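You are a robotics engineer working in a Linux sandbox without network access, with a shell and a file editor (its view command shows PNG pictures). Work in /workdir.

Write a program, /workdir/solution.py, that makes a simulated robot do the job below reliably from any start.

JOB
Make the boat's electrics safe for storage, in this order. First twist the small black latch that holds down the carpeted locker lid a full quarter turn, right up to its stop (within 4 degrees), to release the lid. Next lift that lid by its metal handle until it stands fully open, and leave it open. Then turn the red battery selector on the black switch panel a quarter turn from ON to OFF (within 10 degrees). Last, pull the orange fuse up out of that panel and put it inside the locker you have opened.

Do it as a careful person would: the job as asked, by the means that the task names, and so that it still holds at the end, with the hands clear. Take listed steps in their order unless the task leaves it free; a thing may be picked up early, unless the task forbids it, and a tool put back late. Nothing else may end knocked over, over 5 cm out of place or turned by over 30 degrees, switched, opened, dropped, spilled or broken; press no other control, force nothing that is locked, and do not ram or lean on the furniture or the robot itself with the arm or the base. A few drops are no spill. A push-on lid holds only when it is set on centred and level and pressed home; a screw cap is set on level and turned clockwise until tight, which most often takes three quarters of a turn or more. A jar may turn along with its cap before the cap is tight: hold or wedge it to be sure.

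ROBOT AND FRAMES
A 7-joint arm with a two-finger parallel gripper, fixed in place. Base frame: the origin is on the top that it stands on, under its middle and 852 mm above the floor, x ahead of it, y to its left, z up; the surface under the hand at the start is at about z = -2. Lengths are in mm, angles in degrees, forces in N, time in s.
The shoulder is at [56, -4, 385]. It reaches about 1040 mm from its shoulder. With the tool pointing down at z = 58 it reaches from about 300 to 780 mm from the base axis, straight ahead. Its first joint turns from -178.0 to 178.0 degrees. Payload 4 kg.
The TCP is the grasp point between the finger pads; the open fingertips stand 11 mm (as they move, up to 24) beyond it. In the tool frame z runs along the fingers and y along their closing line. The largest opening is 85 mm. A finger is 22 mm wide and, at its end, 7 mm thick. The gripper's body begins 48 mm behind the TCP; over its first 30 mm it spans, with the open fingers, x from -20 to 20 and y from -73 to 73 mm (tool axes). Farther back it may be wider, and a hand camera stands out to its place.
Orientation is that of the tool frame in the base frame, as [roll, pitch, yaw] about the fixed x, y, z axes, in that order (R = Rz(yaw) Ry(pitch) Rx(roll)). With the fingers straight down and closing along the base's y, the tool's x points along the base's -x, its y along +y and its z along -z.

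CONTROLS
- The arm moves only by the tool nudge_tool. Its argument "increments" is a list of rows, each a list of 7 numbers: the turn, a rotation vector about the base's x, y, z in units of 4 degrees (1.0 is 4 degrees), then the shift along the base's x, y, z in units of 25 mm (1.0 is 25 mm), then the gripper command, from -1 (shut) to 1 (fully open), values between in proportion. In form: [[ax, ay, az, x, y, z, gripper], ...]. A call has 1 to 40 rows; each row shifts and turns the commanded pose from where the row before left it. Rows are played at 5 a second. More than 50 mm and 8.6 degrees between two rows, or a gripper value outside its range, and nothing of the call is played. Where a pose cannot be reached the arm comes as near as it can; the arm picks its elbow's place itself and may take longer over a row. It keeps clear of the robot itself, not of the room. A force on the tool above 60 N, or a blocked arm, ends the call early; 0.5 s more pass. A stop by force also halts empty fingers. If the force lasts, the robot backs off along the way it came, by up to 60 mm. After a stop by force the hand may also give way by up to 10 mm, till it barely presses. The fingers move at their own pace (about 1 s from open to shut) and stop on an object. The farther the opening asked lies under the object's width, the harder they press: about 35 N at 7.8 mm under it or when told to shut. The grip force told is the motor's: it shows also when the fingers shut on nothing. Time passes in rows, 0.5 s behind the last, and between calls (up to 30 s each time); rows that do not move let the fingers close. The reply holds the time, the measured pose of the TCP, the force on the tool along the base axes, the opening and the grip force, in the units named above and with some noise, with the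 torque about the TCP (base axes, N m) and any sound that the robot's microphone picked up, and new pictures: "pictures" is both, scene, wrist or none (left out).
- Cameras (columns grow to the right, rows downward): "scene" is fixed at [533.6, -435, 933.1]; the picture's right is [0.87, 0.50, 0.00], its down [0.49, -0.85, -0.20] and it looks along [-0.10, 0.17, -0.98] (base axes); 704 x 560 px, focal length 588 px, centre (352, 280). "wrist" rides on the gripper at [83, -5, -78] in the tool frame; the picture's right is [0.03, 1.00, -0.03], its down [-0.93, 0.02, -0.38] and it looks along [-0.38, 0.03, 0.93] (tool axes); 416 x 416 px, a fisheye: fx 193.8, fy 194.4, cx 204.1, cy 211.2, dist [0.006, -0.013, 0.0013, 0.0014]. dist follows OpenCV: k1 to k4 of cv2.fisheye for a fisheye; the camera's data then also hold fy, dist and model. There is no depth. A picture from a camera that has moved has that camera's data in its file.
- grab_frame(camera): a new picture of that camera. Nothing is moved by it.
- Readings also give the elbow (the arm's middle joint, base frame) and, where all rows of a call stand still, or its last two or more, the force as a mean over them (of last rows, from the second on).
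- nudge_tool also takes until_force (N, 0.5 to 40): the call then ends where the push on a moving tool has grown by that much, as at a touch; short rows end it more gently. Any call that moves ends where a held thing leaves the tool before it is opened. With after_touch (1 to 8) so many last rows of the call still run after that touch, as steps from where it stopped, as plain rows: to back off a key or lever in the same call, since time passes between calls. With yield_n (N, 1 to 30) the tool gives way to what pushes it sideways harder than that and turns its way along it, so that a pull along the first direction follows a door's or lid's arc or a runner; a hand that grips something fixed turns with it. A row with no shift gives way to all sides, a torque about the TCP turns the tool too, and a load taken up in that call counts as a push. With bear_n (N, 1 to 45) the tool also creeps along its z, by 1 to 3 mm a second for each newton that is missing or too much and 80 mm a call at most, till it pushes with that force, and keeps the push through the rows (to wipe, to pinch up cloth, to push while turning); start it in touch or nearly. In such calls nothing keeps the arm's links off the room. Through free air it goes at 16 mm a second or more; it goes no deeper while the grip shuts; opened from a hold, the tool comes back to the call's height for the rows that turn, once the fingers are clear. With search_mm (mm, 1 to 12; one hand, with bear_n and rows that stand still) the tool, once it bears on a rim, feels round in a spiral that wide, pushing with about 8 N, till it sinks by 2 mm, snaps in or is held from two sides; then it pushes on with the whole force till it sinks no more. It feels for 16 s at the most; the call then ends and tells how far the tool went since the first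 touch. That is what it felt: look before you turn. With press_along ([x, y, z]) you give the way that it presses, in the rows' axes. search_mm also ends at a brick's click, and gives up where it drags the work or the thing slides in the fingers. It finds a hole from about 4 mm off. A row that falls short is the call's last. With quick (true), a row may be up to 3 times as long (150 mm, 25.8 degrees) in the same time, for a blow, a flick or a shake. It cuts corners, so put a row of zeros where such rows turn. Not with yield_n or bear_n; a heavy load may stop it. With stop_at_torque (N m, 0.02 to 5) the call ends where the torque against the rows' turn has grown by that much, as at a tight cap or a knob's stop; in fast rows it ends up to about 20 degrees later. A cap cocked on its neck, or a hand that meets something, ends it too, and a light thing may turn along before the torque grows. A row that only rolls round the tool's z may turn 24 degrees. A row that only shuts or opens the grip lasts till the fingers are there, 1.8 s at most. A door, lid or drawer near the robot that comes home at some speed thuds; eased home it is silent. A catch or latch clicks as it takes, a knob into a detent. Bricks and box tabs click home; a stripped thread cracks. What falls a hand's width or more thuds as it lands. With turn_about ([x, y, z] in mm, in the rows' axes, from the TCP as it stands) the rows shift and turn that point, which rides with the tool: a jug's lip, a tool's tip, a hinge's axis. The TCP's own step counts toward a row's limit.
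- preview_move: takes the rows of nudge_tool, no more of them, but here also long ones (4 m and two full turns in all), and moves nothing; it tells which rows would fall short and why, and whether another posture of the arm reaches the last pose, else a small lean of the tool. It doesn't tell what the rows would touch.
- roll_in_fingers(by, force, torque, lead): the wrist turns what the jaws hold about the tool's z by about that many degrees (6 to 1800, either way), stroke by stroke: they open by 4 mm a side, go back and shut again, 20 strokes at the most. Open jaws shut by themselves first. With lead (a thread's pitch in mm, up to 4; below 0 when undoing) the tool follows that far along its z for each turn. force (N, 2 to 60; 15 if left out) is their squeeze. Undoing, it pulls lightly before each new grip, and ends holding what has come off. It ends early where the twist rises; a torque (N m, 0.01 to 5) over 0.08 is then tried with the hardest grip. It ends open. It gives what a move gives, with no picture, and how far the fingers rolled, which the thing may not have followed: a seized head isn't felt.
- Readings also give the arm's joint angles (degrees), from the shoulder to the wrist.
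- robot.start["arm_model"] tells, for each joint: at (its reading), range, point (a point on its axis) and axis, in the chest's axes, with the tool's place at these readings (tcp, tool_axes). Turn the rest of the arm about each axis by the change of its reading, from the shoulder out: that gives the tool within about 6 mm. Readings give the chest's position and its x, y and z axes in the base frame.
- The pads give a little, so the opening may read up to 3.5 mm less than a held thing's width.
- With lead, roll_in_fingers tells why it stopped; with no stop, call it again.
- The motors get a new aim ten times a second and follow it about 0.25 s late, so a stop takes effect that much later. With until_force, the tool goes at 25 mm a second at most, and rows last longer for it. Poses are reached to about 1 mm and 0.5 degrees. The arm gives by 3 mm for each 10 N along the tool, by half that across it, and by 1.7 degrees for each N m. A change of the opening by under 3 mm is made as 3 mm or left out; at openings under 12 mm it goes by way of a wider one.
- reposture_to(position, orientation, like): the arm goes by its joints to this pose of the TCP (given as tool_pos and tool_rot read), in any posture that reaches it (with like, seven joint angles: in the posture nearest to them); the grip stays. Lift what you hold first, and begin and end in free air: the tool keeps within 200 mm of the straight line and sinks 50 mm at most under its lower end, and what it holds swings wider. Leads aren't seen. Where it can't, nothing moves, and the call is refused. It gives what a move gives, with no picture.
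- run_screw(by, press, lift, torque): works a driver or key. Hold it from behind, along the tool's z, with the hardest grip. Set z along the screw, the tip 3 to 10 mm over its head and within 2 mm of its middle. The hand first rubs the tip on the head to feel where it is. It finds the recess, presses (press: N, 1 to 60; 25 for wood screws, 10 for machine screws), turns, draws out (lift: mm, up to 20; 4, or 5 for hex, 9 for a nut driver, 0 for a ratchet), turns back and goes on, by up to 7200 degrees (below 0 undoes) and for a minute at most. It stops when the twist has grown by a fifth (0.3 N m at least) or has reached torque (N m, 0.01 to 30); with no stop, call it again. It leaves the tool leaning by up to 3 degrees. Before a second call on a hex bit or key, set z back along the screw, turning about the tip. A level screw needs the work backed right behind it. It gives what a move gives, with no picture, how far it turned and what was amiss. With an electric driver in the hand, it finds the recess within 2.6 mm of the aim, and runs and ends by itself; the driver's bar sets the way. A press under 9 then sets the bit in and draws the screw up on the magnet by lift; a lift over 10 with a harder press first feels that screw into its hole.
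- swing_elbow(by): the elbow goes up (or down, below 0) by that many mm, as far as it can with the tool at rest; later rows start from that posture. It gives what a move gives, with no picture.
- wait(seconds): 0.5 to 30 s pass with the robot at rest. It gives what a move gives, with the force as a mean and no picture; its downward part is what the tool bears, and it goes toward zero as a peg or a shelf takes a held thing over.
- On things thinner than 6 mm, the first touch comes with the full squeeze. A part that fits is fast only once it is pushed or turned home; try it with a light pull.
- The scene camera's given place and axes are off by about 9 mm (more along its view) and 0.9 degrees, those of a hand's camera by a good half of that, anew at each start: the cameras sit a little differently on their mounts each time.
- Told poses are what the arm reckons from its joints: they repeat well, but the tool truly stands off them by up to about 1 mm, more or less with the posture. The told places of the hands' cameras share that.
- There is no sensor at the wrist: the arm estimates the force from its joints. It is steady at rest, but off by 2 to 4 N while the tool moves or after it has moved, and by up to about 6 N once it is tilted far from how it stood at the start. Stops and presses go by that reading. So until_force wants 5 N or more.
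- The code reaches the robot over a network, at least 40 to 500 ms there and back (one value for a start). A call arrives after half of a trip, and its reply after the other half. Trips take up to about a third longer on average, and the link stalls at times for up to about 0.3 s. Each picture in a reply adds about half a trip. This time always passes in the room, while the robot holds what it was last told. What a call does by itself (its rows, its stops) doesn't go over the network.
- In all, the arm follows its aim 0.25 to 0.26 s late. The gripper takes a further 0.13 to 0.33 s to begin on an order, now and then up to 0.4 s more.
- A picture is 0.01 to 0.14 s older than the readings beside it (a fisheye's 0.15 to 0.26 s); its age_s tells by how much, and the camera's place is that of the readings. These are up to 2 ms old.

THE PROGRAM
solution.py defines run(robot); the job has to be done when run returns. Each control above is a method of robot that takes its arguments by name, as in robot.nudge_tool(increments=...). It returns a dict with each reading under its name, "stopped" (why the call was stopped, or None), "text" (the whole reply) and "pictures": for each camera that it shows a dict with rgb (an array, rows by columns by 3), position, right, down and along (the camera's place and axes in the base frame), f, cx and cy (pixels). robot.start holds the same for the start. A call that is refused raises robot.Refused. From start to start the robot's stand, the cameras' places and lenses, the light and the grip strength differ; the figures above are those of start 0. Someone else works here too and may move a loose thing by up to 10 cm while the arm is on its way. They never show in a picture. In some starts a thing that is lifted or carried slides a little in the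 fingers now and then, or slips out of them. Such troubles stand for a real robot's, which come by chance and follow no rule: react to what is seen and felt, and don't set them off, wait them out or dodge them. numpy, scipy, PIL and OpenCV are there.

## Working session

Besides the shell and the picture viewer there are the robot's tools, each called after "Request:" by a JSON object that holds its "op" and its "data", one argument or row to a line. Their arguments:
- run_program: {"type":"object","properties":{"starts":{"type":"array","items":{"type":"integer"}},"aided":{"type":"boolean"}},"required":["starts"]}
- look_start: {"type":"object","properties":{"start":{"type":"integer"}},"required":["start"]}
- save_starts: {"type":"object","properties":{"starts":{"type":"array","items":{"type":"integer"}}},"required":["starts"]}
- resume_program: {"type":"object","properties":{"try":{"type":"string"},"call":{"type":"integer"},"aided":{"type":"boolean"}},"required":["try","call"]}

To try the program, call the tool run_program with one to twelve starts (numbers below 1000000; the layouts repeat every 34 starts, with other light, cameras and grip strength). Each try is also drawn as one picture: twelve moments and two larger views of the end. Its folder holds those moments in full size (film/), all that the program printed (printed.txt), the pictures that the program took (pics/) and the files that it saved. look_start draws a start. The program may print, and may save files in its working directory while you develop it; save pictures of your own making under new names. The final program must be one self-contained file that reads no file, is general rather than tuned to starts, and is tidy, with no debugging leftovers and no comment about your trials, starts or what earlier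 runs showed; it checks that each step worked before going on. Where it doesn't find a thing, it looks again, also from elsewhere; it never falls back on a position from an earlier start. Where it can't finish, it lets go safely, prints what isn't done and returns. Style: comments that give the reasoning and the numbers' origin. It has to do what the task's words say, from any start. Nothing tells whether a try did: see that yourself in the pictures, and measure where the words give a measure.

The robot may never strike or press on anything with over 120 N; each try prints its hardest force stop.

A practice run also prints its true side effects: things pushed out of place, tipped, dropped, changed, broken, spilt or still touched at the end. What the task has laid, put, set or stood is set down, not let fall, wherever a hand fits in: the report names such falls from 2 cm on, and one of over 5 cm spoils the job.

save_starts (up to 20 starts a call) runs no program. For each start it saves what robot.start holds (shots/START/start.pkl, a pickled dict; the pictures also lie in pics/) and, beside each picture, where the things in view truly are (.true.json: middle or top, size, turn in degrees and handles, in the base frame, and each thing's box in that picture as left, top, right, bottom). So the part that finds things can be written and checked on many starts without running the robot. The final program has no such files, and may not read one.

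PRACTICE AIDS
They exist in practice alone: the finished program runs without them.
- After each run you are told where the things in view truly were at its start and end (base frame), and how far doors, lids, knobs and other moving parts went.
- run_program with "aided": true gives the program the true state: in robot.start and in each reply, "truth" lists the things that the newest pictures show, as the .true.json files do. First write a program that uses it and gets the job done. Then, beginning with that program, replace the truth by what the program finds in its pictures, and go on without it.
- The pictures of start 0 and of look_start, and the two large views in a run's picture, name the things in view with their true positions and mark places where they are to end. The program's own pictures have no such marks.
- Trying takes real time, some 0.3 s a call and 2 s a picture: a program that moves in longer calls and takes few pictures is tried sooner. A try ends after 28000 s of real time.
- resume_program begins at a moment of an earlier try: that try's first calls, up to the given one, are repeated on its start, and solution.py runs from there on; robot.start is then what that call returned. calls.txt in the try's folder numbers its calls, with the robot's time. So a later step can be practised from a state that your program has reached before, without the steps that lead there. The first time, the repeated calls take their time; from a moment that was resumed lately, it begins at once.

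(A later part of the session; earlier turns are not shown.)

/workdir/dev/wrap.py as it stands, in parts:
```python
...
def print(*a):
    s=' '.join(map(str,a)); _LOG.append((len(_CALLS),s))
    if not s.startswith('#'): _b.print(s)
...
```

```bash
cd /workdir && grep -v "print('#" dev/main.py > solution.py && python -c "import ast;ast.parse(open('solution.py').read())" && awk 'length>100' solution.py | wc -l && wc -l solution.py && sed -n 1,330p solution.py
```

```text
0
999 solution.py
"""Make the boat's electrics safe: latch, locker lid, battery selector, fuse.

The work is planned in the boat's frame: its origin is the middle of the lid's
hinge, x runs along the hinge, y from the hinge over the lid to the switch
panel, and z is up. That frame is found anew from the pictures and by touch.
Units are mm, degrees and N.
"""
from collections import namedtuple
from contextlib import suppress
from itertools import product

import cv2
import numpy as np
from scipy.optimize import least_squares
from scipy.spatial.transform import Rotation

X, Y, Z = np.eye(3)


def vec(*values):
    return np.array(values, float)


def rectangle(x0, x1, y0, y1, z, bright=0):
    """The four sides of a level rectangle, as marks for match()."""
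    corners = [(x0, y0, z), (x1, y0, z), (x1, y1, z), (x0, y1, z)]
    return [(corners[i - 1], corners[i], bright) for i in range(4)]


# The robot, from its description and its arm model.
OPEN = 85                     # largest opening of the jaws
CAMERA_OUT = 83               # the wrist camera sits this far along the tool's x
SHOULDER = vec(60, 0, 385)
WRIST_BACK = 309.5            # from the TCP back to the centre of the wrist
WRIST_RANGE = 250, 727        # shoulder to wrist, elbow nearly folded to nearly straight
FOOT_RADIUS = 120             # of the robot's own foot

# How the boat's fittings are built, measured in rectified wrist pictures.
# These places only say where to look: each part is then measured where it is.
LATCH_NEAR = vec(-80, 231, 0)
SELECTOR_NEAR = vec(85, 309, 0)
FUSE_NEAR = vec(105, 465, 0)
HANDLE_NEAR = vec(40, 180.5, 32)
LOCKER_NEAR = vec(0, 110, -18)
LID_TOP, LID_UNDERSIDE, PLATE_TOP, LOCKER_FLOOR = 2.5, -16.5, -4, -168
KNOB_MIDDLE = 26              # half height of the selector and the seated fuse
LID_STOP = 100                # the lid's angle when it stands fully open
BAR_RADIUS = 4                # of the handle
FUSE_WIDTH = 16               # an orange cap 18 mm long, on a pin of 6 mm
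CRUISE = 85                   # TCP height that clears the tallest knob by 2 cm
CARRY = 65                    # TCP height at which the fuse clears the panel by 2 cm
OVER_LID = 250                # TCP height that clears the edge of the raised lid

# Marks by which a part is known, in its own frame: (from, to, bright). A mark
# is an edge where bright is 0, else a bright line of about that half width.
# A shadow can pass for the lid's edge, but not for its bright hinge and handle.
LID_MARKS = [((-135, -1, LID_TOP), (135, -1, LID_TOP), 6),
             (HANDLE_NEAR - X * 41, HANDLE_NEAR + X * 41, 5),
             ((-135, 215.5, LID_TOP), (-95, 215.5, LID_TOP), 0),
             ((-65, 215.5, LID_TOP), (135, 215.5, LID_TOP), 0),
             ((-145.5, 15, LID_TOP), (-145.5, 205, LID_TOP), 0),
             ((145.5, 15, LID_TOP), (145.5, 205, LID_TOP), 0)]
HANDLE_MARKS = [((-41, 0, 0), (41, 0, 0), 5)]
# The tops of the latch's tongue and fin are lighter than their bevels.
LATCH_MARKS = (rectangle(-6.3, 6.3, -39.5, 9, 8) + [((0, -37, 8), (0, -20, 8), 6)]
               + rectangle(-3, 3, -15, 10.5, 26) + [((0, -13, 26), (0, 8, 26), 3)])
SELECTOR_MARKS = rectangle(-5.3, 5.3, -21, 21, 39) + [((0, 7, 39), (0, 19, 39), 3)]
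FUSE_MARKS = rectangle(-9, 9, -8, 8, 0) + [((10, 0, 0), (15, 0, 0), 4)]      # lying
LOCKER_MARKS = rectangle(-140, 140, -100, 100, 0, 4)

# Where a knob is pinched: how far out from its pivot, the height of the tips,
# its thickness there, and by how many degrees it can lag and stay in the pads.
Pinch = namedtuple('Pinch', 'radius tips thickness play')
LATCH_FIN = Pinch(0, 13, 6, 14)
LATCH_TONGUE = Pinch(28, LID_TOP + 1, 14, 20)
SELECTOR_BAR = Pinch(0, 26, 11, 40)

RED, ORANGE = (-25, 22), (22, 62)     # hue ranges after white balance


class Trouble(Exception):
    """A step cannot be finished."""


# ---------------------------------------------------------------- geometry

def turn(axis, degrees):
    return Rotation.from_rotvec(axis * np.radians(degrees)).as_matrix()


def heading(v):
    return np.degrees(np.arctan2(v[1], v[0]))


def wrap(degrees):
    return (degrees + 180) % 360 - 180


def down(yaw):
    """Tool axes with the fingers straight down and the tool's x at this yaw."""
    return turn(Z, yaw) @ np.diag([1.0, -1, -1])


def tool_axes(reply):
    return Rotation.from_euler('xyz', reply['tool_rot'], degrees=True).as_matrix()


def tip_reach(opening):
    """How far the tips stand beyond the TCP: the fingers swing on 57.5 mm
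    links, which gives the 11 mm (open) to 24 mm (shut) of the description."""
    return np.sqrt(57.5 ** 2 - (opening / 2 - 5.5) ** 2) - 33


def skew_in_pads(thickness, opening):
    """A bar that lags behind the turning hand lies askew, from corner to corner
    of the 22 mm wide pads, and prises them apart: the opening tells its angle."""
    return np.degrees(np.arctan2(opening, 22) - np.arcsin(thickness / np.hypot(opening, 22)))


def in_reach(position, axes, *_):
    stretch = np.linalg.norm(position - axes[:, 2] * WRIST_BACK - SHOULDER)
    return WRIST_RANGE[0] <= stretch <= WRIST_RANGE[1]


class Frame:
    """A level frame, given by its origin and yaw in the base frame."""

    def __init__(self, origin, yaw):
        self.origin, self.yaw, self.axes = origin, yaw, turn(Z, yaw)

    def at(self, x, y, z):
        return self.origin + np.stack(np.broadcast_arrays(x, y, z), -1) @ self.axes.T

    def local(self, point):
        return (point - self.origin) @ self.axes

    def child(self, place, yaw=0):
        return Frame(self.at(*place), self.yaw + yaw)


# ------------------------------------------------------------------ vision

class View:
    """One picture with its camera. `mount` corrects the camera's told pose by
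    a turn (degrees) and a shift (mm), both in the tool's axes."""

    def __init__(self, reply, camera, mount=(0,) * 6):
        self.lens, self.tool = reply['pictures'][camera], tool_axes(reply)
        self.fisheye = self.lens.get('model') == 'fisheye'
        self.centre = vec(self.lens['cx'], self.lens['cy'])
        self.focal = vec(self.lens['f'], self.lens.get('fy', self.lens['f']))
        self.remount(mount)
        rgb = cv2.GaussianBlur(np.float32(self.lens['rgb']), (0, 0), 0.6)
        grey = rgb.mean(2)
        self.grid = np.stack(np.indices(grey.shape)[::-1], -1)
        self.clear = np.ones(grey.shape, bool)
        if camera == 'wrist':
            # Leave out the lens's dark rim (over 56 degrees off its axis) and
            # the fingers, whose tips lie at a slope of 0.65 from the camera.
            rays = self.rays(self.grid)
            in_tool = rays @ self.tool
            self.clear = ((rays @ self.axes[:, 2] > np.cos(np.radians(56)))
                          & (-in_tool[..., 0] < 0.6 * in_tool[..., 2]))
        # Differences of log brightness don't depend on the light. Red is left
        # out, so that the selector's white mark stands out.
        self.shade = np.where(self.clear, np.log(rgb[..., 1:].mean(2) + 10), np.float32('nan'))
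        # The boat is mostly grey, so its median tint is the camera's cast.
        exposed = self.clear & (grey > 10) & (grey < 240)
        rgb /= np.median(rgb[exposed] / grey[exposed, None], 0)
        hue, saturation, value = cv2.split(cv2.cvtColor(rgb / 255, cv2.COLOR_RGB2HSV))
        self.hue = wrap(hue)
        self.vivid = (saturation > 0.25) & (saturation * value > 0.09)

    def remount(self, mount):
        told = np.column_stack([self.lens[key] for key in ('right', 'down', 'along')])
        self.axes = Rotation.from_rotvec(self.tool @ np.radians(mount[:3])).as_matrix() @ told
        self.eye = self.lens['position'] + self.tool @ mount[3:]

    def distortion(self, angle):
        return 1 + np.polyval([*self.lens['dist'][::-1], 0], np.minimum(angle, 1.3) ** 2)

    def pixels(self, points):
        p = (points - self.eye) @ self.axes
        scale = 1 / p[..., 2]
        if self.fisheye:
            radius = np.hypot(p[..., 0], p[..., 1]) + 1e-9
            angle = np.arctan2(radius, p[..., 2])
            scale = angle * self.distortion(angle) / radius
        return self.centre + self.focal * p[..., :2] * scale[..., None]

    def rays(self, pixels):
        xy = (pixels - self.centre) / self.focal
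        depth = np.ones_like(xy[..., :1])
        if self.fisheye:
            angle = radius = np.linalg.norm(xy, axis=-1, keepdims=True) + 1e-9
            for _ in range(5):
                angle = radius / self.distortion(angle)
            depth = radius / np.tan(angle)
        rays = np.concatenate([xy, depth], -1) @ self.axes.T
        return rays / np.linalg.norm(rays, axis=-1, keepdims=True)

    def ground(self, pixels, height):
        """Where the pixels' rays meet the level plane at this height."""
        rays = self.rays(pixels)
        return self.eye + rays * (height - self.eye[2]) / np.minimum(rays[..., 2:], -1e-3)

    def sample(self, points):
        """Log brightness at a grid of points; NaN where they aren't in view."""
        return cv2.remap(self.shade, np.float32(self.pixels(points)), None,
                         cv2.INTER_LINEAR, borderValue=np.nan)

    def blobs(self, hues):
        """The pixels of each patch of a colour that lies wholly in view. The
        convex hull fills in glare and markings."""
        mask = np.uint8(self.vivid & (self.hue > hues[0]) & (self.hue < hues[1]))
        mask = cv2.morphologyEx(mask, cv2.MORPH_CLOSE, np.ones((3, 3), np.uint8))
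        found = []
        for contour in cv2.findContours(mask, cv2.RETR_LIST, cv2.CHAIN_APPROX_SIMPLE)[0]:
            if cv2.contourArea(contour, oriented=True) < -15:     # neither hole nor speck
                inside = cv2.fillConvexPoly(mask * 0, cv2.convexHull(contour), 1) > 0
                if self.clear[inside].all():
                    found.append(self.grid[inside])
        return found


class Patch:
    """A blob laid on a level plane, as the ellipse with the same moments."""

    def __init__(self, view, blob, height):
        points = view.ground(blob, height)
        self.centre = points.mean(0)
        self.width, self.length = 4 * np.sqrt(np.abs(np.linalg.eigvalsh(np.cov(points[:, :2].T))))

    def fits_selector(self):
        """Blur and slanted views make its 42 mm disc look larger."""
        return self.width > 32 and self.length < 65

    def fits_fuse(self):
        """The same goes for the 16 x 18 mm cap, of which half may be hidden."""
        return FUSE_WIDTH / 2 < self.width < 27 and self.length < 38


def find_panel(view, level):
    """The boat's frame, roughly, from a red disc and an orange spot at the
    right distance from each other; None if there is no such pair."""
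    reds, oranges = ([Patch(view, blob, level + KNOB_MIDDLE) for blob in view.blobs(hues)]
                     for hues in (RED, ORANGE))
    span = FUSE_NEAR - SELECTOR_NEAR
    best, boat = 0.12, None       # a tenth is what a poor height guess can cost
    for red in filter(Patch.fits_selector, reds):
        for orange in filter(Patch.fits_fuse, oranges):
            seen = orange.centre - red.centre
            error = abs(np.linalg.norm(seen) / np.linalg.norm(span) - 1)
            if error < best:
                middle = Frame(red.centre + seen / 2, heading(seen) - heading(span))
                best, boat = error, middle.child(-SELECTOR_NEAR - span / 2 - Z * KNOB_MIDDLE)
    return boat


def carpet_matches(first, second, plane, slack):
    """Pixel pairs that show the same bit of carpet in two views. `plane` is a
    1 mm grid on the lid; 32 mm squares of it are sought within `slack` mm."""
    one, two = (cv2.GaussianBlur(m, (5, 5), 1) - cv2.GaussianBlur(m, (15, 15), 4)
                for m in (first.sample(plane), second.sample(plane)))
    pairs = []
    for r in range(30, plane.shape[0] - 62, 16):
        for c in range(30, plane.shape[1] - 62, 16):
            square = np.s_[r:r + 32, c:c + 32]
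            if np.isnan(one[square] + two[square]).any():
                continue
            around = np.nan_to_num(two[r - slack:r + 32 + slack, c - slack:c + 32 + slack])
            likeness = cv2.matchTemplate(around, one[square], cv2.TM_CCOEFF_NORMED)
            likeness = cv2.resize(likeness, None, fx=5, fy=5, interpolation=cv2.INTER_CUBIC)
            _, peak, _, where = cv2.minMaxLoc(likeness)
            if peak > 0.5:
                dx, dy = (vec(*where) - 2) / 5 - slack
                point = plane[r + 16, c + 16]
                shift = dx * (plane[0, 1] - plane[0, 0]) + dy * (plane[1, 0] - plane[0, 0])
                pairs.append((first.pixels(point), second.pixels(point + shift)))
    return np.reshape(pairs, (-1, 2, 2))


def calibrate(views, boat):
    """The wrist camera's told pose is some 5 mm and 0.5 degrees off, too much
    for a 6 mm fin. The error turns with the hand, so views of the flat carpet
    at different yaws agree only with the right mount and carpet height.
    Returns both, or None if the views cannot be made to agree."""
    # Unknown: the mount but for its z, the height, and the far smaller error
    # of the arm's own pose in each view. `spread` is how large each may be.
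    guess = np.r_[np.zeros(5), boat.origin[2] + LID_TOP, np.zeros(6 * len(views))]
    spread = np.r_[[0.5] * 3, 5, 5, np.inf, ([0.05] * 3 + [0.25] * 3) * len(views)]
    x, y = np.meshgrid(np.arange(-165, 166), np.arange(-15, 215))

    def gaps(values):
        """In pixels, roughly: in mm, a nearer carpet would always fit better."""
        for view, own in zip(views, values[6:].reshape(-1, 6)):
            view.remount(np.r_[values[:5], 0] + own)
        distance = np.mean([view.eye[2] for view in views]) - values[5]
        return np.vstack([a.ground(p[:, 0], values[5]) - b.ground(p[:, 1], values[5])
                          for a, b, p in matches])[:, :2] * views[0].focal / distance

    for slack in (30, 4):
        plane = boat.at(x, y, guess[5] - boat.origin[2])
        matches = [(a, b, carpet_matches(a, b, plane, slack))
                   for i, a in enumerate(views) for b in views[:i]]
        guess = least_squares(lambda values: np.r_[gaps(values).ravel() / 0.5, values / spread],
                              guess, loss='soft_l1', max_nfev=100).x
    agreeing = np.linalg.norm(gaps(guess), axis=1) < 1
    if agreeing.sum() < max(20, len(agreeing) / 2):
        return None
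    return np.r_[guess[:5], 0], guess[5]


def match(views, marks, origins, yaw):
    """How well a part's marks show at each of the origins, from 0 to 1."""
    axes, total, weights = turn(Z, yaw), 0, 0
    for start, end, bright in marks:
        along = axes @ (vec(*end) - start)
        length = np.linalg.norm(along)
        side = np.cross(Z, along) / length * (bright or 1.5)
        points = origins[:, None] + np.linspace(start, end, int(min(length / 2, 40))) @ axes.T
        for view in views:
            middle = view.sample(points)
            steps = np.nan_to_num([middle - view.sample(points + way) for way in (side, -side)])
            # Contrast saturates, so that one glint cannot outvote an outline. An
            # edge may show as a step either way or, where it is bevelled, as a line.
            if bright:
                shows = np.tanh(steps.min(0) / 0.3).mean(1)
            else:
                shows = np.abs(np.tanh(steps / 0.15).mean(2)).mean(0)
```

```bash
cd /workdir && sed -n 330,700p solution.py
```

```text
                shows = np.abs(np.tanh(steps / 0.15).mean(2)).mean(0)
            # Noise along a mark averages out with the root of its length.
            total = total + np.sqrt(length) * shows
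            weights += np.sqrt(length)
    return total / weights


def locate(views, marks, near, window, yaws):
    """The frame within `window` mm of `near`, and turned from it by one of the
    evenly spaced `yaws`, where the marks show best, and its match()."""
    yaw_step = yaws[1] - yaws[0] if len(yaws) > 1 else 0
    for step in (1, 0.25):
        grid = np.arange(-window, window + step / 2, step)
        origins = near.at(*np.meshgrid(grid, grid), 0).reshape(-1, 3)
        scores = np.array([match(views, marks, origins, near.yaw + yaw) for yaw in yaws])
        i, j = np.unravel_index(scores.argmax(), scores.shape)
        near = Frame(origins[j], near.yaw + yaws[i])
        window, yaws = min(window, 1), np.unique(np.linspace(-yaw_step, yaw_step, 9))
    return near, scores.max()


def triangulate_fuse(first, second):
    """Places where two views agree on an orange thing of the fuse's size."""
    for one in first.blobs(ORANGE):
        for two in second.blobs(ORANGE):
            a, b = first.rays(one.mean(0)), second.rays(two.mean(0))
            s, t = np.linalg.lstsq(np.column_stack([a, -b]), second.eye - first.eye, rcond=None)[0]
            p, q = first.eye + s * a, second.eye + t * b
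            if (s > 0 and np.linalg.norm(p - q) < 5 and Patch(first, one, p[2]).fits_fuse()
                    and Patch(second, two, p[2]).fits_fuse()):
                yield q


# --------------------------------------------------------------------- arm

class Arm:
    """Moves by absolute poses: (position, axes, opening) in the base frame."""

    def __init__(self, robot):
        self.robot, self.reply, self.opening = robot, robot.start, OPEN
        self.aim = self.position, self.axes

    @property
    def position(self):
        return vec(*self.reply['tool_pos'])

    @property
    def axes(self):
        return tool_axes(self.reply)

    @property
    def width(self):
        return self.reply['gripper_width']

    def follow(self, poses, step=45, **options):
        """Go straight from pose to pose, in rows of at most `step` mm and 7 degrees
        (the robot takes up to 50 and 8.6). False if a touch stopped the arm."""
        rows = []
        for position, axes, self.opening in poses:
            spin = np.degrees(Rotation.from_matrix(axes @ self.aim[1].T).as_rotvec())
            shift = position - self.aim[0]
            n = 1 + int(max(np.linalg.norm(shift) / step, np.linalg.norm(spin) / 7))
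            rows += n * [np.r_[spin / n / 4, shift / n / 25, 2 * self.opening / OPEN - 1].tolist()]
            self.aim = position, axes
        for i in range(0, len(rows), 40):
            self.reply = self.robot.nudge_tool(increments=rows[i:i + 40], **options)
            if self.reply['stopped']:
                self.aim = self.position, self.axes
                return False
            if 'out of reach' in self.reply['text']:
                break     # the call has ended early: more rows would start from the wrong place
        return True

    def move(self, position, axes=None, step=30, **options):
        """Go straight. Starting from the measured pose takes out the arm's lag."""
        self.aim = self.position, self.axes
        pose = position, self.axes if axes is None else axes, self.opening
        return self.follow([pose], step, **options)

    def rise(self, height):
        return self.position[2] > height - 2 or self.move(vec(*self.position[:2], height))

    def swing(self, position, yaw):
        """Go up, round the shoulder and down, with the fingers pointing down.
        False if the tool does not arrive."""
        if not self.rise(position[2]):
            return False
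        self.aim = self.position, self.axes
        here, there = self.position - SHOULDER, position - SHOULDER
        start = vec(np.hypot(*here[:2]), heading(here), heading(self.axes[:, 0]))
        out, sweep = np.hypot(*there[:2]) - start[0], heading(there) - start[1]
        # The last joint makes up the rest of the turn, the way that ends in its range.
        joint = self.reply['joint angles'][6]
        spin = sweep + wrap(joint + yaw - start[2] - sweep) - joint
        n = 1 + int(max(np.hypot(out, np.radians(sweep) * (start[0] + max(out, 0))) / 35,
                        abs(spin) / 7))
        poses = [(SHOULDER + turn(Z, bearing) @ vec(radius, 0, here[2]), down(facing), self.opening)
                 for radius, bearing, facing
                 in np.linspace(start, start + (out, sweep, spin), n + 1)[1:]]
        return (self.follow(poses) and self.move(position, down(yaw))
                and np.linalg.norm(self.position - position) < 5
                and abs(wrap(heading(self.axes[:, 0]) - yaw)) < 3)

    def unwind(self, position, yaw):
        """Take up an elbow-up posture over `position`, if the arm can. 300 mm up,
        the tool clears the raised lid even if it sags by the 50 mm that it may."""
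        if self.rise(300):
            with suppress(self.robot.Refused):
                self.reply = self.robot.reposture_to(
                    position=vec(*position[:2], self.position[2]).tolist(),
                    orientation=[180, 0, float(wrap(yaw))],
                    like=[float(heading(position - SHOULDER)), 30, 0, 100, 0, 50, 0])

    def travel(self, position, yaw):
        """swing(), and once more from a better posture if a joint comes to its limit.
        A shoulder that faces away from the tool is near such limits from the outset."""
        if abs(wrap(self.reply['joint angles'][0] - heading(self.position - SHOULDER))) > 90:
            self.unwind(position, yaw)
        if self.swing(position, yaw):
            return True
        if self.reply['stopped']:
            return False
        self.unwind(position, yaw)
        return self.swing(position, yaw)

    def feel_down(self, lowest):
        """Sink until something is touched. The force reading drifts by nearly
        the 5 N asked, so a touch counts only when it comes twice at one height."""
        last = np.inf
        for _ in range(6):
            if self.move(vec(*self.position[:2], lowest), step=2, until_force=5):
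                return False
            if abs(last - self.position[2]) < 1.5:
                return True
            last = self.position[2]
        return False

    def jaws(self, opening):
        self.follow([(*self.aim, opening)])

    def picture(self, cameras):
        """A still row first: a picture is up to 0.26 s older than its pose."""
        self.follow([(*self.aim, self.opening)], pictures=cameras)
        return self.reply


# --------------------------------------------------------- the lid's path

# A hand that pinches the handle turns with the lid and is out of reach before
# the lid balances. So one finger is hooked under the bar instead. While the
# lid is heavy the finger is rolled to bear on its stiff edge; as the lid gets
# light it rolls onto its back, and the other finger passes over the lid's
# edge. The rows keep that finger and the knuckles clear of lid and handle legs.
#             lid lean skew roll depth opening gap
HOOK = np.array([[0, 44, 24, 70, 11, 85, 1.5],
                 [5, 44, 24, 70, 11, 85, -1],
                 [20, 45, 24, 69, 11, 85, -1],
                 [45, 46, 24, 68, 11, 85, -1],
                 [60, 59, 24, 62, 9, 85, 0],
                 [64, 64, 19, 48, 10.5, 82, 0],
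                 [67, 69, 14, 35, 12, 78, 0],
                 [70, 75, 7, 17, 17, 69, 0],
                 [73, 81, 0, 0, 22, 60, 0],
                 [79, 91, 0, 0, 18, 38, 0],
                 [86, 91, 0, 0, 11, 38, 0],
                 [91, 91, 0, 0, 11, 38, 0],
                 [LID_STOP, LID_STOP, 0, 0, 11, 38, 0]])
STEEPEST_HOOK = 106           # leaning further, the finger binds between bar and lid


def hook_pose(boat, bar, lid, lean, skew, roll, depth, opening, gap):
    """The pose with the +y finger under the handle, the lid being at angle
    `lid`. The tool leans from the lid's normal about the hinge, is skewed
    sideways and rolled; its tip is `depth` past the bar and `gap` under it."""
    leaning = turn(X, -lean)
    axes = leaning @ turn(Y, -skew) @ down(0) @ turn(Z, roll)
    to_bar = leaning @ -Y
    back = vec(0, opening / 2 + 7, tip_reach(opening) - depth)
    # Corners of the finger's section: the 22 x 7 mm pad and its narrower backing.
    corners = vec((11, 0, 0), (-11, 0, 0), (7.5, 6, 0), (-7.5, 6, 0))
    stand_off = BAR_RADIUS + gap + (corners @ axes.T @ to_bar).max()
    lifted = boat.axes @ turn(X, lid)
    return boat.origin + lifted @ (bar - to_bar * stand_off - axes @ back), lifted @ axes, opening


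def hook_keys(boat, bar):
    """HOOK in steps of at most 2.5 degrees of lid and 4 of roll. The tool leans
    further where that brings it in reach; the list ends where that won't do."""
    keys = [HOOK[0]]
    for start, end in zip(HOOK, HOOK[1:]):
        n = int(np.ceil(max(4, (end[0] - start[0]) / (2.5 if end[0] <= 60 else 1))))
        for key in np.linspace(start, end, n + 1)[1:]:
            while not in_reach(*hook_pose(boat, bar, *key)):
                key[1] += 0.1
                if key[1] > STEEPEST_HOOK:
                    return keys
            keys.append(key)
    return keys


def press_pose(boat, lid, lean, x, y, z):
    """The pose with the -y fingertip at (x, y, z) of the lid, leaning at least
    by `lean` and as much more as the reach asks."""
    opening = HOOK[-1, 5]
    tip = boat.at(*turn(X, lid) @ vec(x, y, z))
    for more in np.arange(0, 45, 0.1):
        axes = boat.axes @ turn(X, lid - lean - more) @ down(0)
        position = tip - axes @ vec(0, -opening / 2, tip_reach(opening))
        if in_reach(position, axes):
            break
    return position, axes, opening


# ------------------------------------------------------ room for the hand

FUSE_OPENING = 36             # also clears the pin, 15 mm from the cap's middle
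# The hand at that opening, as faces across the tool's z: (x from, x to, half
# span in y, z) of its tips, knuckles, body, camera, wrist and forearm.
HAND = [(-11, 11, 31, 23), (-20, 20, 50, -15), (-20, 20, 68, -45),
        (50, 112, 28, -64), (-46, 46, 46, -78), (-46, 112, 46, -130), (-55, 55, 55, -200)]
# The boat: (x from, x to, y from, y to, top); later entries lie over earlier ones.
RELIEF = [(-999, 999, -999, 999, -18),            # deck
          (-132, 132, 18, 202, LOCKER_FLOOR),
          (-999, 999, 246, 999, PLATE_TOP),
          (177, 999, -999, 999, 6),               # side deck
          (15, 155, 270, 489, 12),                # switch panel
          (64, 106, 288, 330, 39),                # selector
          (96, 120, 372, 435, 38),                # lamp switches
          (95, 115, 455, 475, 21),                # the fuse's socket
          (-91, -40, 224, 238, 26),               # turned latch
          (-150, 150, -60, 18, 220),              # raised lid
          (0, 170, 562, 999, 18),                 # rivet setter behind the panel: its base
          (40, 125, 605, 999, 230)]               # and its column


def relief(x, y):
    top = np.zeros(np.shape(x))
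    for x0, x1, y0, y1, z in RELIEF:
        top = np.where((x0 < x) & (x < x1) & (y0 < y) & (y < y1), z, top)
    return top


class Grasp:
    """A pose of the hand, in the boat's frame, with its pads round `centre`."""

    def __init__(self, centre, support, yaw, pitch, slide):
        self.yaw, self.axes = yaw, down(yaw) @ turn(Y, pitch)
        across, _, fingers = self.axes.T
        # The lower corner of the 22 mm wide tips ends 2.5 mm over the support.
        tips = support + 2.5 + 11 * abs(across[2])
        middle = centre + down(yaw)[:, 0] * slide
        self.place = middle + fingers * ((tips - centre[2]) / fingers[2] - tip_reach(FUSE_WIDTH))
        self.above = vec(*self.place[:2], CRUISE)
        # From here, upright, the hand tilts into place about its wrist.
        self.upright = self.above - fingers * (1, 1, 0) * WRIST_BACK

    def possible(self, boat, margin):
        """Whether the arm reaches it, with `margin` mm of room round the hand."""
        hand = np.vstack([np.stack(np.meshgrid(np.linspace(x0 - margin, x1 + margin, 12),
                                               np.linspace(-half - margin, half + margin, 12),
                                               z), -1) for x0, x1, half, z in HAND]).reshape(-1, 3)
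        for place, axes in ((self.place, self.axes), (self.upright, down(self.yaw))):
            x, y, z = (place + hand @ axes.T).T
            if (not in_reach(boat.at(*place), boat.axes @ axes) or (z < relief(x, y)).any()
                    or np.linalg.norm(boat.at(x, y, z)[:, :2], axis=1).min() < FOOT_RADIUS):
                return False
        return True


def plan_grasp(boat, centre, along, failed):
    """The best grasp of the fuse, whose axis, if it lies, is at yaw `along`; or
    None. Yaws like those that have `failed` come last."""
    if np.linalg.norm(centre - FUSE_NEAR - Z * KNOB_MIDDLE) < 8:
        along = -90               # seated and round: keep the fingers off the switches
    # The cap's middle is 8 mm (lying) to 15 mm (standing) over what it rests on,
    # give or take the pictures' error, which grows to 8 mm in the locker's depth.
    support = np.clip(relief(*centre[:2]), centre[2] - 23, centre[2])

    def cost(option):
        """By its side is best, by its ends next; then upright, centred and roomy."""
        off, pitch, slide, higher, margin = option
        askew = abs((off + 90) % 180 - 90)
        # Tips above its axis slide off its round side, but still hold its flat ends.
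        hold = 115 - askew if higher > 5 else min(askew, 115 - askew)
        return (hold + abs(pitch) + 2 * abs(slide) + 5 * higher + 45 / margin
                + 60 * sum(abs(wrap(along + off - yaw)) < 25 for yaw in failed))

    options = product(range(0, 360, 15), (0, -15, 15, -30, 30), (0, -3, 3, -7, 7),
                      (0, 4, 8.5), (7, 3, 1))
    for off, pitch, slide, higher, margin in sorted(options, key=cost):
        grasp = Grasp(centre, support + higher, along + off, pitch, slide)
        if grasp.possible(boat, margin):
            return grasp
    return None


# --------------------------------------------------------------------- job

class Job:
    def __init__(self, robot):
        self.arm = Arm(robot)
        self.mount = np.zeros(6)
        self.boat = self.bar = self.locker = None

    def hover(self, place, yaw):
        """Bring the TCP to a place and yaw of the boat's frame."""
        if not self.arm.travel(self.boat.at(*place), self.boat.yaw + yaw):
            raise Trouble(f"the arm did not get there ({self.arm.reply['stopped']})")

    def look(self, x, y, yaw, height=CRUISE):
        """A wrist view with the camera straight over (x, y) of the boat."""
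        self.hover(vec(x, y, height) - turn(Z, yaw) @ X * CAMERA_OUT, yaw)
        return View(self.arm.picture('wrist'), 'wrist', self.mount)

    # Finding the boat

    def find_boat(self):
        """Spot the panel from afar and confirm it from close by. If it is
        hidden, swing the arm aside, which also gives the wrist a new view.
        The panel is about level with the robot's foot, at z = 0."""
        home = self.arm.position
        for swing in (0, -25, 25, -50, 50):
            if swing:
                spot = turn(Z, swing) @ home
                self.arm.travel(spot, heading(spot))
                self.arm.picture('both')
            reply = self.arm.reply
            for camera in ('scene', 'wrist'):
                self.boat = find_panel(View(reply, camera), 0)
                if self.boat:
                    view = self.look(*(SELECTOR_NEAR + FUSE_NEAR)[:2] / 2, 0, 150)
                    self.boat = find_panel(view, 0)
                    if self.boat:
                        return view
        raise Trouble('the switch panel is nowhere to be seen')

    def survey(self):
        """Fix the camera's mount, the hinge, the handle and the boat's height."""
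        panel = self.find_boat()
        for shift in (0, 20, -20):
            views = [self.look(x + shift, y, yaw, height + shift) for x, y, yaw, height
                     in ((60, 130, 0, 110), (-50, 130, 0, 110),
                         (-40, 150, -180, 110), (0, 90, -90, 140))]
            result = calibrate(views, self.boat)
            if result is None:
                continue
            self.mount, lid_top = result
            panel.remount(self.mount)
            rough = find_panel(panel, lid_top - LID_TOP)
            if rough is None:
                continue
            boat, lid_seen = locate(views, LID_MARKS, rough, 12, np.arange(-2, 2.1, 0.5))
            handle, handle_seen = locate(views, HANDLE_MARKS, boat.child(HANDLE_NEAR), 15, [0])
            if lid_seen > 0.2 and handle_seen > 0.2:
                self.boat, self.bar = boat, boat.local(handle.origin)
                return self.feel_height()
        raise Trouble('the locker lid and its handle were not recognised')

    def feel_height(self):
        """No turn of the hand shows how high its camera sits. A touch on the
        bare plate beside the latch does, and corrects boat and mount alike."""
        x, y, _ = LATCH_NEAR + Y * 55
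        self.arm.jaws(30)
        height = PLATE_TOP + tip_reach(30)
        self.hover((x, y, height + 25), -90)
        expected = self.boat.origin[2] + height
        if not self.arm.feel_down(expected - 25):
            raise Trouble('the deck plate was not felt where it was seen')
        error = self.arm.position[2] - expected
        self.boat = self.boat.child(Z * error)
        self.mount[5] = -error
```

```bash
cd /workdir && sed -n '700,$p' solution.py
```

```text
        self.mount[5] = -error

    # Latch and selector

    def see_latch(self, lift):
        """The latch's pivot and its angle from shut, or None. It is black on
        dark, so two views are used, each right over one place of its tongue."""
        views = [self.look(*(LATCH_NEAR + turn(Z, yaw) @ X * 15)[:2], yaw, 70 + lift)
                 for yaw in (0, -90)]
        latch, seen = locate(views, LATCH_MARKS, self.boat.child(LATCH_NEAR), 8,
                             np.arange(-9, 100, 3))
        if seen < 0.35:
            return None
        return self.boat.local(latch.origin), latch.yaw - self.boat.yaw

    def see_selector(self, lift):
        """The selector's pivot, from its disc (top at z = 22), and its angle
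        from ON, from its bar and white mark; or None. OFF is printed 90
        degrees anticlockwise from ON."""
        view = self.look(*SELECTOR_NEAR[:2], -45, CRUISE + lift)
        for blob in view.blobs(RED):
            disc = Patch(view, blob, self.boat.origin[2] + 22)
            pivot = self.boat.local(disc.centre) * (1, 1, 0)
            if disc.fits_selector() and np.linalg.norm(pivot - SELECTOR_NEAR) < 30:
                knob, seen = locate([view], SELECTOR_MARKS, self.boat.child(pivot), 2,
                                    np.arange(-45, 136, 3))
                if seen > 0.3:
                    return pivot, knob.yaw - self.boat.yaw
        return None

    def twist(self, pivot, angle, pinch):
        """Pinch a knob's bar from above and turn it anticlockwise from `angle`
        to its stop at 90 degrees. True if that stop was felt."""
        arm, boat = self.arm, self.boat

        def pose(turned):
            out = turn(Z, turned) @ vec(0, -pinch.radius, pinch.tips + tip_reach(pinch.thickness))
            return boat.at(*pivot + out), down(boat.yaw + turned - 90)

        arm.jaws(30)
        self.hover(boat.local(pose(angle)[0]) + Z * 30, angle - 90)
        reached, at_stop = angle, False
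        if arm.move(*pose(angle), step=5, until_force=8):
            arm.jaws(0)
            gripped = arm.width
            while (abs(gripped - pinch.thickness) < 3 and not at_stop
                   and angle - reached < pinch.play and reached < 100):
                # Long strokes at first, then 3 degrees at a time to feel for the stop.
                stroke = np.clip(82 - reached, 3, 21)
                sweep = np.linspace(angle, angle + stroke, int(stroke / 4) + 2)[1:]
                if not arm.follow([(*pose(turned), 0) for turned in sweep]):
                    break
                before, angle = reached, sweep[-1]
                reached = (wrap(heading(arm.axes[:, 0]) - boat.yaw + 90)
                           - skew_in_pads(gripped, arm.width))
                at_stop = reached > 87 and reached - before < 1.5
            arm.jaws(arm.width + 15)
        arm.rise(boat.origin[2] + CRUISE)
        return at_stop

    def quarter_turn(self, name, see, tolerance, pinches):
        """Look, turn, and look again, until stop and picture both say it's done.
        `tolerance` is what the job allows, less the picture's error of 1 to 2 degrees."""
        at_stop = False
        for lift in (0, 0, 20, 10, 35, 0, 20, 10):    # other heights move the glare
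            found = see(lift)
            if found is None:
                continue
            if at_stop and abs(found[1] - 90) < tolerance:
                return
            if not pinches:
                break
            at_stop = self.twist(*found, pinches.pop(0))
        raise Trouble(f'the {name} was not seen and felt to reach its stop')

    def release_latch(self):
        """A latch too stiff for the pads on its short fin is led round by its tongue."""
        self.quarter_turn('latch', self.see_latch, 3, [LATCH_FIN, LATCH_TONGUE] * 2)

    def switch_off(self):
        self.quarter_turn('selector', self.see_selector, 8, [SELECTOR_BAR] * 3)

    # Lid

    def lift_lid(self):
        """Hook the handle and swing the lid up. True if its stop was felt."""
        arm, boat = self.arm, self.boat
        bar = self.bar + X * 2        # the skewed finger's middle between the legs
        keys = hook_keys(boat, bar)
        poses = [hook_pose(boat, bar, *key) for key in keys]
        inside, axes, _ = poses[0]
        outside = inside - axes[:, 2] * 25
        arm.jaws(OPEN)
        if not (arm.move(outside + Z * 50, axes) and arm.move(outside, axes, until_force=10)):
            return False
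        # A lid takes 36 N at the most: beyond that, something is holding it.
        free = (arm.move(inside, axes, step=3, until_force=8)
                and arm.follow(poses[1:], until_force=40))
        distances = [np.linalg.norm(pose[0] - arm.position) for pose in poses]
        if not free or distances[-1] > 10:
            # Lid or arm is stuck. Rather than let the lid fall, lower it again
            # through the poses that lie well behind.
            arm.aim = arm.position, arm.axes
            arm.follow(poses[max(np.argmin(distances) - 3, 0)::-1])
            arm.move(outside, axes, step=5)
            return False
        return self.seat_lid(*keys[-1][:2])

    def seat_lid(self, lid, lean):
        """Draw the hook out, so that the other finger comes to lie on the lid
        right behind the handle, and ease the lid against its stop with that."""
        arm, boat = self.arm, self.boat

        def fingertip():
            in_tool = vec(0, -arm.width / 2, tip_reach(arm.width))
            return boat.local(arm.position + arm.axes @ in_tool)

        spot = vec(self.bar[0], self.bar[1] + 13, LID_UNDERSIDE)
        start, end = (lid, lean, *turn(X, -lid) @ fingertip()), (lid - 1, lean, *spot)
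        arm.follow([press_pose(boat, *key) for key in np.linspace(start, end, 9)[1:]])
        # Drift of the force reading or a stiff hinge may end a push early: the
        # stop is where a firmer push gets no further.
        felt, lid, last = False, lid - 1, -np.inf
        for force in (5, 6, 9, 14, 20, 28):
            if arm.follow([press_pose(boat, angle, lean, *spot) for angle
                           in np.arange(lid + 0.5, LID_STOP + 6, 0.5)], until_force=force):
                break
            lid = heading(fingertip()[1:]) - heading(spot[1:])
            felt, last = lid > LID_STOP - 2 and lid - last < 0.7, lid
            if felt:
                break
        arm.move(arm.position - arm.axes[:, 2] * 15, step=5)
        arm.move(arm.position + boat.axes @ turn(X, LID_STOP) @ vec(0, 35, -4), step=8)
        return felt

    def see_locker(self):
        """The middle of the open locker's bright rim, or None."""
        for aside, height in ((0, 170), (-30, 200), (30, 140)):
            view = self.look(*LOCKER_NEAR[:2] + (aside, 10), 0, height)
            locker, seen = locate([view], LOCKER_MARKS, self.boat.child(LOCKER_NEAR), 15, [0])
            if seen > 0.2:
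                return self.boat.local(locker.origin)
        return None

    def open_lid(self):
        """The lift is tried again only if neither touch nor picture finds the lid up."""
        for _ in range(3):
            felt = self.lift_lid()
            # Straighten up well in front of the lid and over its edge.
            self.arm.rise(self.boat.origin[2] + 120)
            self.arm.move(self.boat.at(20, 150, OVER_LID), down(self.boat.yaw))
            self.locker = self.see_locker()
            if felt != (self.locker is not None):
                raise Trouble('the lid was not both felt and seen to stand fully open')
            if felt:
                return
        raise Trouble('the lid did not come up')

    # Fuse

    def sight_fuse(self, spot, height):
        """Place and yaw of the fuse nearest to `spot`, from two views 45 mm
        apart, the second from right above; or None."""
        # The hand keeps clear of the raised lid and of what stands behind the panel.
        nearest = np.clip(spot[:2], (-260, LOCKER_NEAR[1]), (320, FUSE_NEAR[1]))
        for x, y in np.linspace(nearest, (0, 300), 12):
            if in_reach(self.boat.at(x - CAMERA_OUT, y, height), down(0)):
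                break
        # Over the locker, neither view may be from behind its wall.
        views = [self.look(x, y + aside, 0, height) for aside in (45 if y < 150 else -45, 0)]
        for view in views:        # the rivet setter's wooden base is nearly as orange
            under = self.boat.local(view.ground(view.grid, self.boat.origin[2] + PLATE_TOP))
            view.vivid[(under[..., 1] > 558) & (np.abs(under[..., 0] - 100) < 115)] = False
        found = [p for p in map(self.boat.local, triangulate_fuse(*views))
                 if LOCKER_FLOOR - 20 < p[2] < 60]
        if not found:
            return None
        centre = min(found, key=lambda p: np.linalg.norm(p[:2] - spot[:2]))
        outline, _ = locate(views, FUSE_MARKS, self.boat.child(centre), 2, np.arange(0, 360, 10))
        return centre, outline.yaw - self.boat.yaw

    def find_fuse(self, near):
        """Look closely at `near`; failing that, from higher up there and over
        locker, plate, panel and decks, and then closely at what shows."""
        fuse = self.sight_fuse(near, CRUISE)
        if fuse and np.linalg.norm(fuse[0][:2] - near[:2]) < 10:
            return fuse
        for spot in (near, self.locker, (-130, 420), (80, 380), (180, 420), (180, 200),
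                     (-230, 170), (-260, 420)):
            rough = fuse or self.sight_fuse(spot, 2 * CRUISE)
            fuse = rough and self.sight_fuse(rough[0], CRUISE)
            if fuse:
                return fuse
        raise Trouble('the fuse is nowhere to be seen')

    def holding(self):
        if self.arm.opening > 0:
            return False
        self.arm.jaws(0)          # lets emptied fingers finish closing
        return self.arm.width > FUSE_WIDTH / 2

    def pick_fuse(self, grasp):
        """Take the fuse and draw it straight up. True if it came along."""
        arm, boat = self.arm, self.boat
        target, axes = boat.at(*grasp.place), boat.axes @ grasp.axes
        arm.jaws(FUSE_OPENING)
        self.hover(grasp.upright, grasp.yaw)
        if (arm.move(boat.at(*grasp.above), axes)
                and arm.move(target + Z * 30, axes, until_force=12)):
            if not arm.move(target, axes, step=3, until_force=8):
                arm.move(arm.position + Z * 3)    # the tips come forward as they shut
            while arm.position[2] < target[2] + 7:    # any higher, the pads would miss it
                arm.jaws(0)
                # Up on the socket, a grip 3 mm too wide has caught its fixed collar.
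                on_collar = grasp.place[2] > 42 and arm.width > FUSE_WIDTH + 1.8
                if not on_collar:
                    drawn = arm.move(arm.position + Z * 25, step=3)
                    if drawn or not self.holding():
                        break
                arm.jaws(FUSE_OPENING)
                arm.move(arm.position + Z * 3)
        arm.rise(boat.origin[2] + CARRY)
        arm.move(vec(*boat.at(*grasp.upright)[:2], arm.position[2]), down(boat.yaw + grasp.yaw))
        return self.holding()

    def put_fuse(self):
        """Carry the held fuse low over the deck and down into the locker, and set
        it on the floor. False if it is lost on the way."""
        arm, boat = self.arm, self.boat
        start = boat.local(arm.position)
        if start[1] > LATCH_NEAR[1]:      # take the bare lane between panel and latch
            start = vec(-12, start[1] - 20, start[2])
        # Just inside the rim, the fuse, which hangs 34 mm under the TCP, starts to
        # sink. The hand is centred in the locker, camera and all, before it follows.
        rim = vec(*np.clip(start, self.locker - X * 110, self.locker + (110, 80, 0))[:2], 50)
        mouth = self.locker - X * 45
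        poses = [(boat.at(*place), down(boat.yaw), 0)
                 for place in (rim, mouth, (*mouth[:2], LOCKER_FLOOR + 55))]
        arrived = arm.travel(boat.at(*start), boat.yaw) and arm.follow(poses, step=30)
        if not self.holding():
            return False
        if not arrived:
            raise Trouble('the way into the locker is blocked')
        return self.set_down()

    def set_down(self):
        """Lower what is held until it stands, and only then open. True if so."""
        arm = self.arm
        if not (arm.feel_down(self.boat.origin[2] + LOCKER_FLOOR) and self.holding()):
            return False
        arm.jaws(FUSE_OPENING)
        arm.move(arm.position + Z * 30, step=8)
        return True

    def stow_fuse(self):
        """Look, pick and put until the fuse is seen where it was set down. One
        that has slipped from the fingers is sought and taken up again."""
        near, put, failed = FUSE_NEAR, False, []
        for _ in range(8):
            centre, along = self.find_fuse(near)
            x, y, z = centre - self.locker
            inside = abs(x) < 140 and abs(y) < 100 and z < -50
            if inside and put:
                return
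            grasp = plan_grasp(self.boat, centre, along, failed)
            if inside and (grasp is None or len(failed) > 2):
                print('The fuse slipped and fell into the locker; it is left where it lies.')
                return
            if grasp is None:
                raise Trouble('the fuse lies where the hand cannot take it')
            if self.pick_fuse(grasp):
                put, failed = self.put_fuse(), []
            else:
                put, failed = False, failed + [grasp.yaw]
            near = self.boat.local(self.arm.position)
        raise Trouble('the fuse keeps slipping from the fingers')

    def let_go(self):
        """Leave nothing in the hand, and the hand clear of the boat."""
        if self.boat is not None:
            if self.holding():
                self.set_down()
            self.arm.rise(self.boat.origin[2] + OVER_LID)


def run(robot):
    job = Job(robot)
    steps = [('find the locker and the panel', job.survey),
             ('turn the latch', job.release_latch),
             ('open the lid', job.open_lid),
             ('turn the battery selector off', job.switch_off),
             ('put the fuse in the locker', job.stow_fuse)]
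    for i, (_, step) in enumerate(steps):
        try:
            step()
        except (Trouble, robot.Refused) as reason:
            print(f"Stopped: {reason}. Not done: {'; '.join(name for name, _ in steps[i:])}.")
            job.let_go()
            return
    print('Done: latch released, lid open, battery off, fuse in the locker.')
```

```bash
cd /workdir && md5sum solution.py && cp solution.py dev/final_v1.py && python - <<'E'
import random,os
random.seed(90417)
res=list(range(34)); random.shuffle(res)
out=[]
for r in res:
    n=random.randrange(3000,29000)*34+r
    out.append(n)
print(out[:12]);print(out[12:24]);print(out[24:])
print(set(map(str,out))&set(os.listdir('shots')))
E
```

```text
88a37411542ad065af926d34d0d4b459  solution.py
[920740, 842922, 482948, 384309, 504121, 596239, 791912, 304228, 826844, 301174, 259952, 864833]
[637312, 436721, 465698, 880079, 602525, 521751, 437245, 765230, 900349, 901605, 190440, 322566]
[164992, 977363, 621771, 653107, 265729, 791082, 728739, 137438, 881566, 966141]
set()
```

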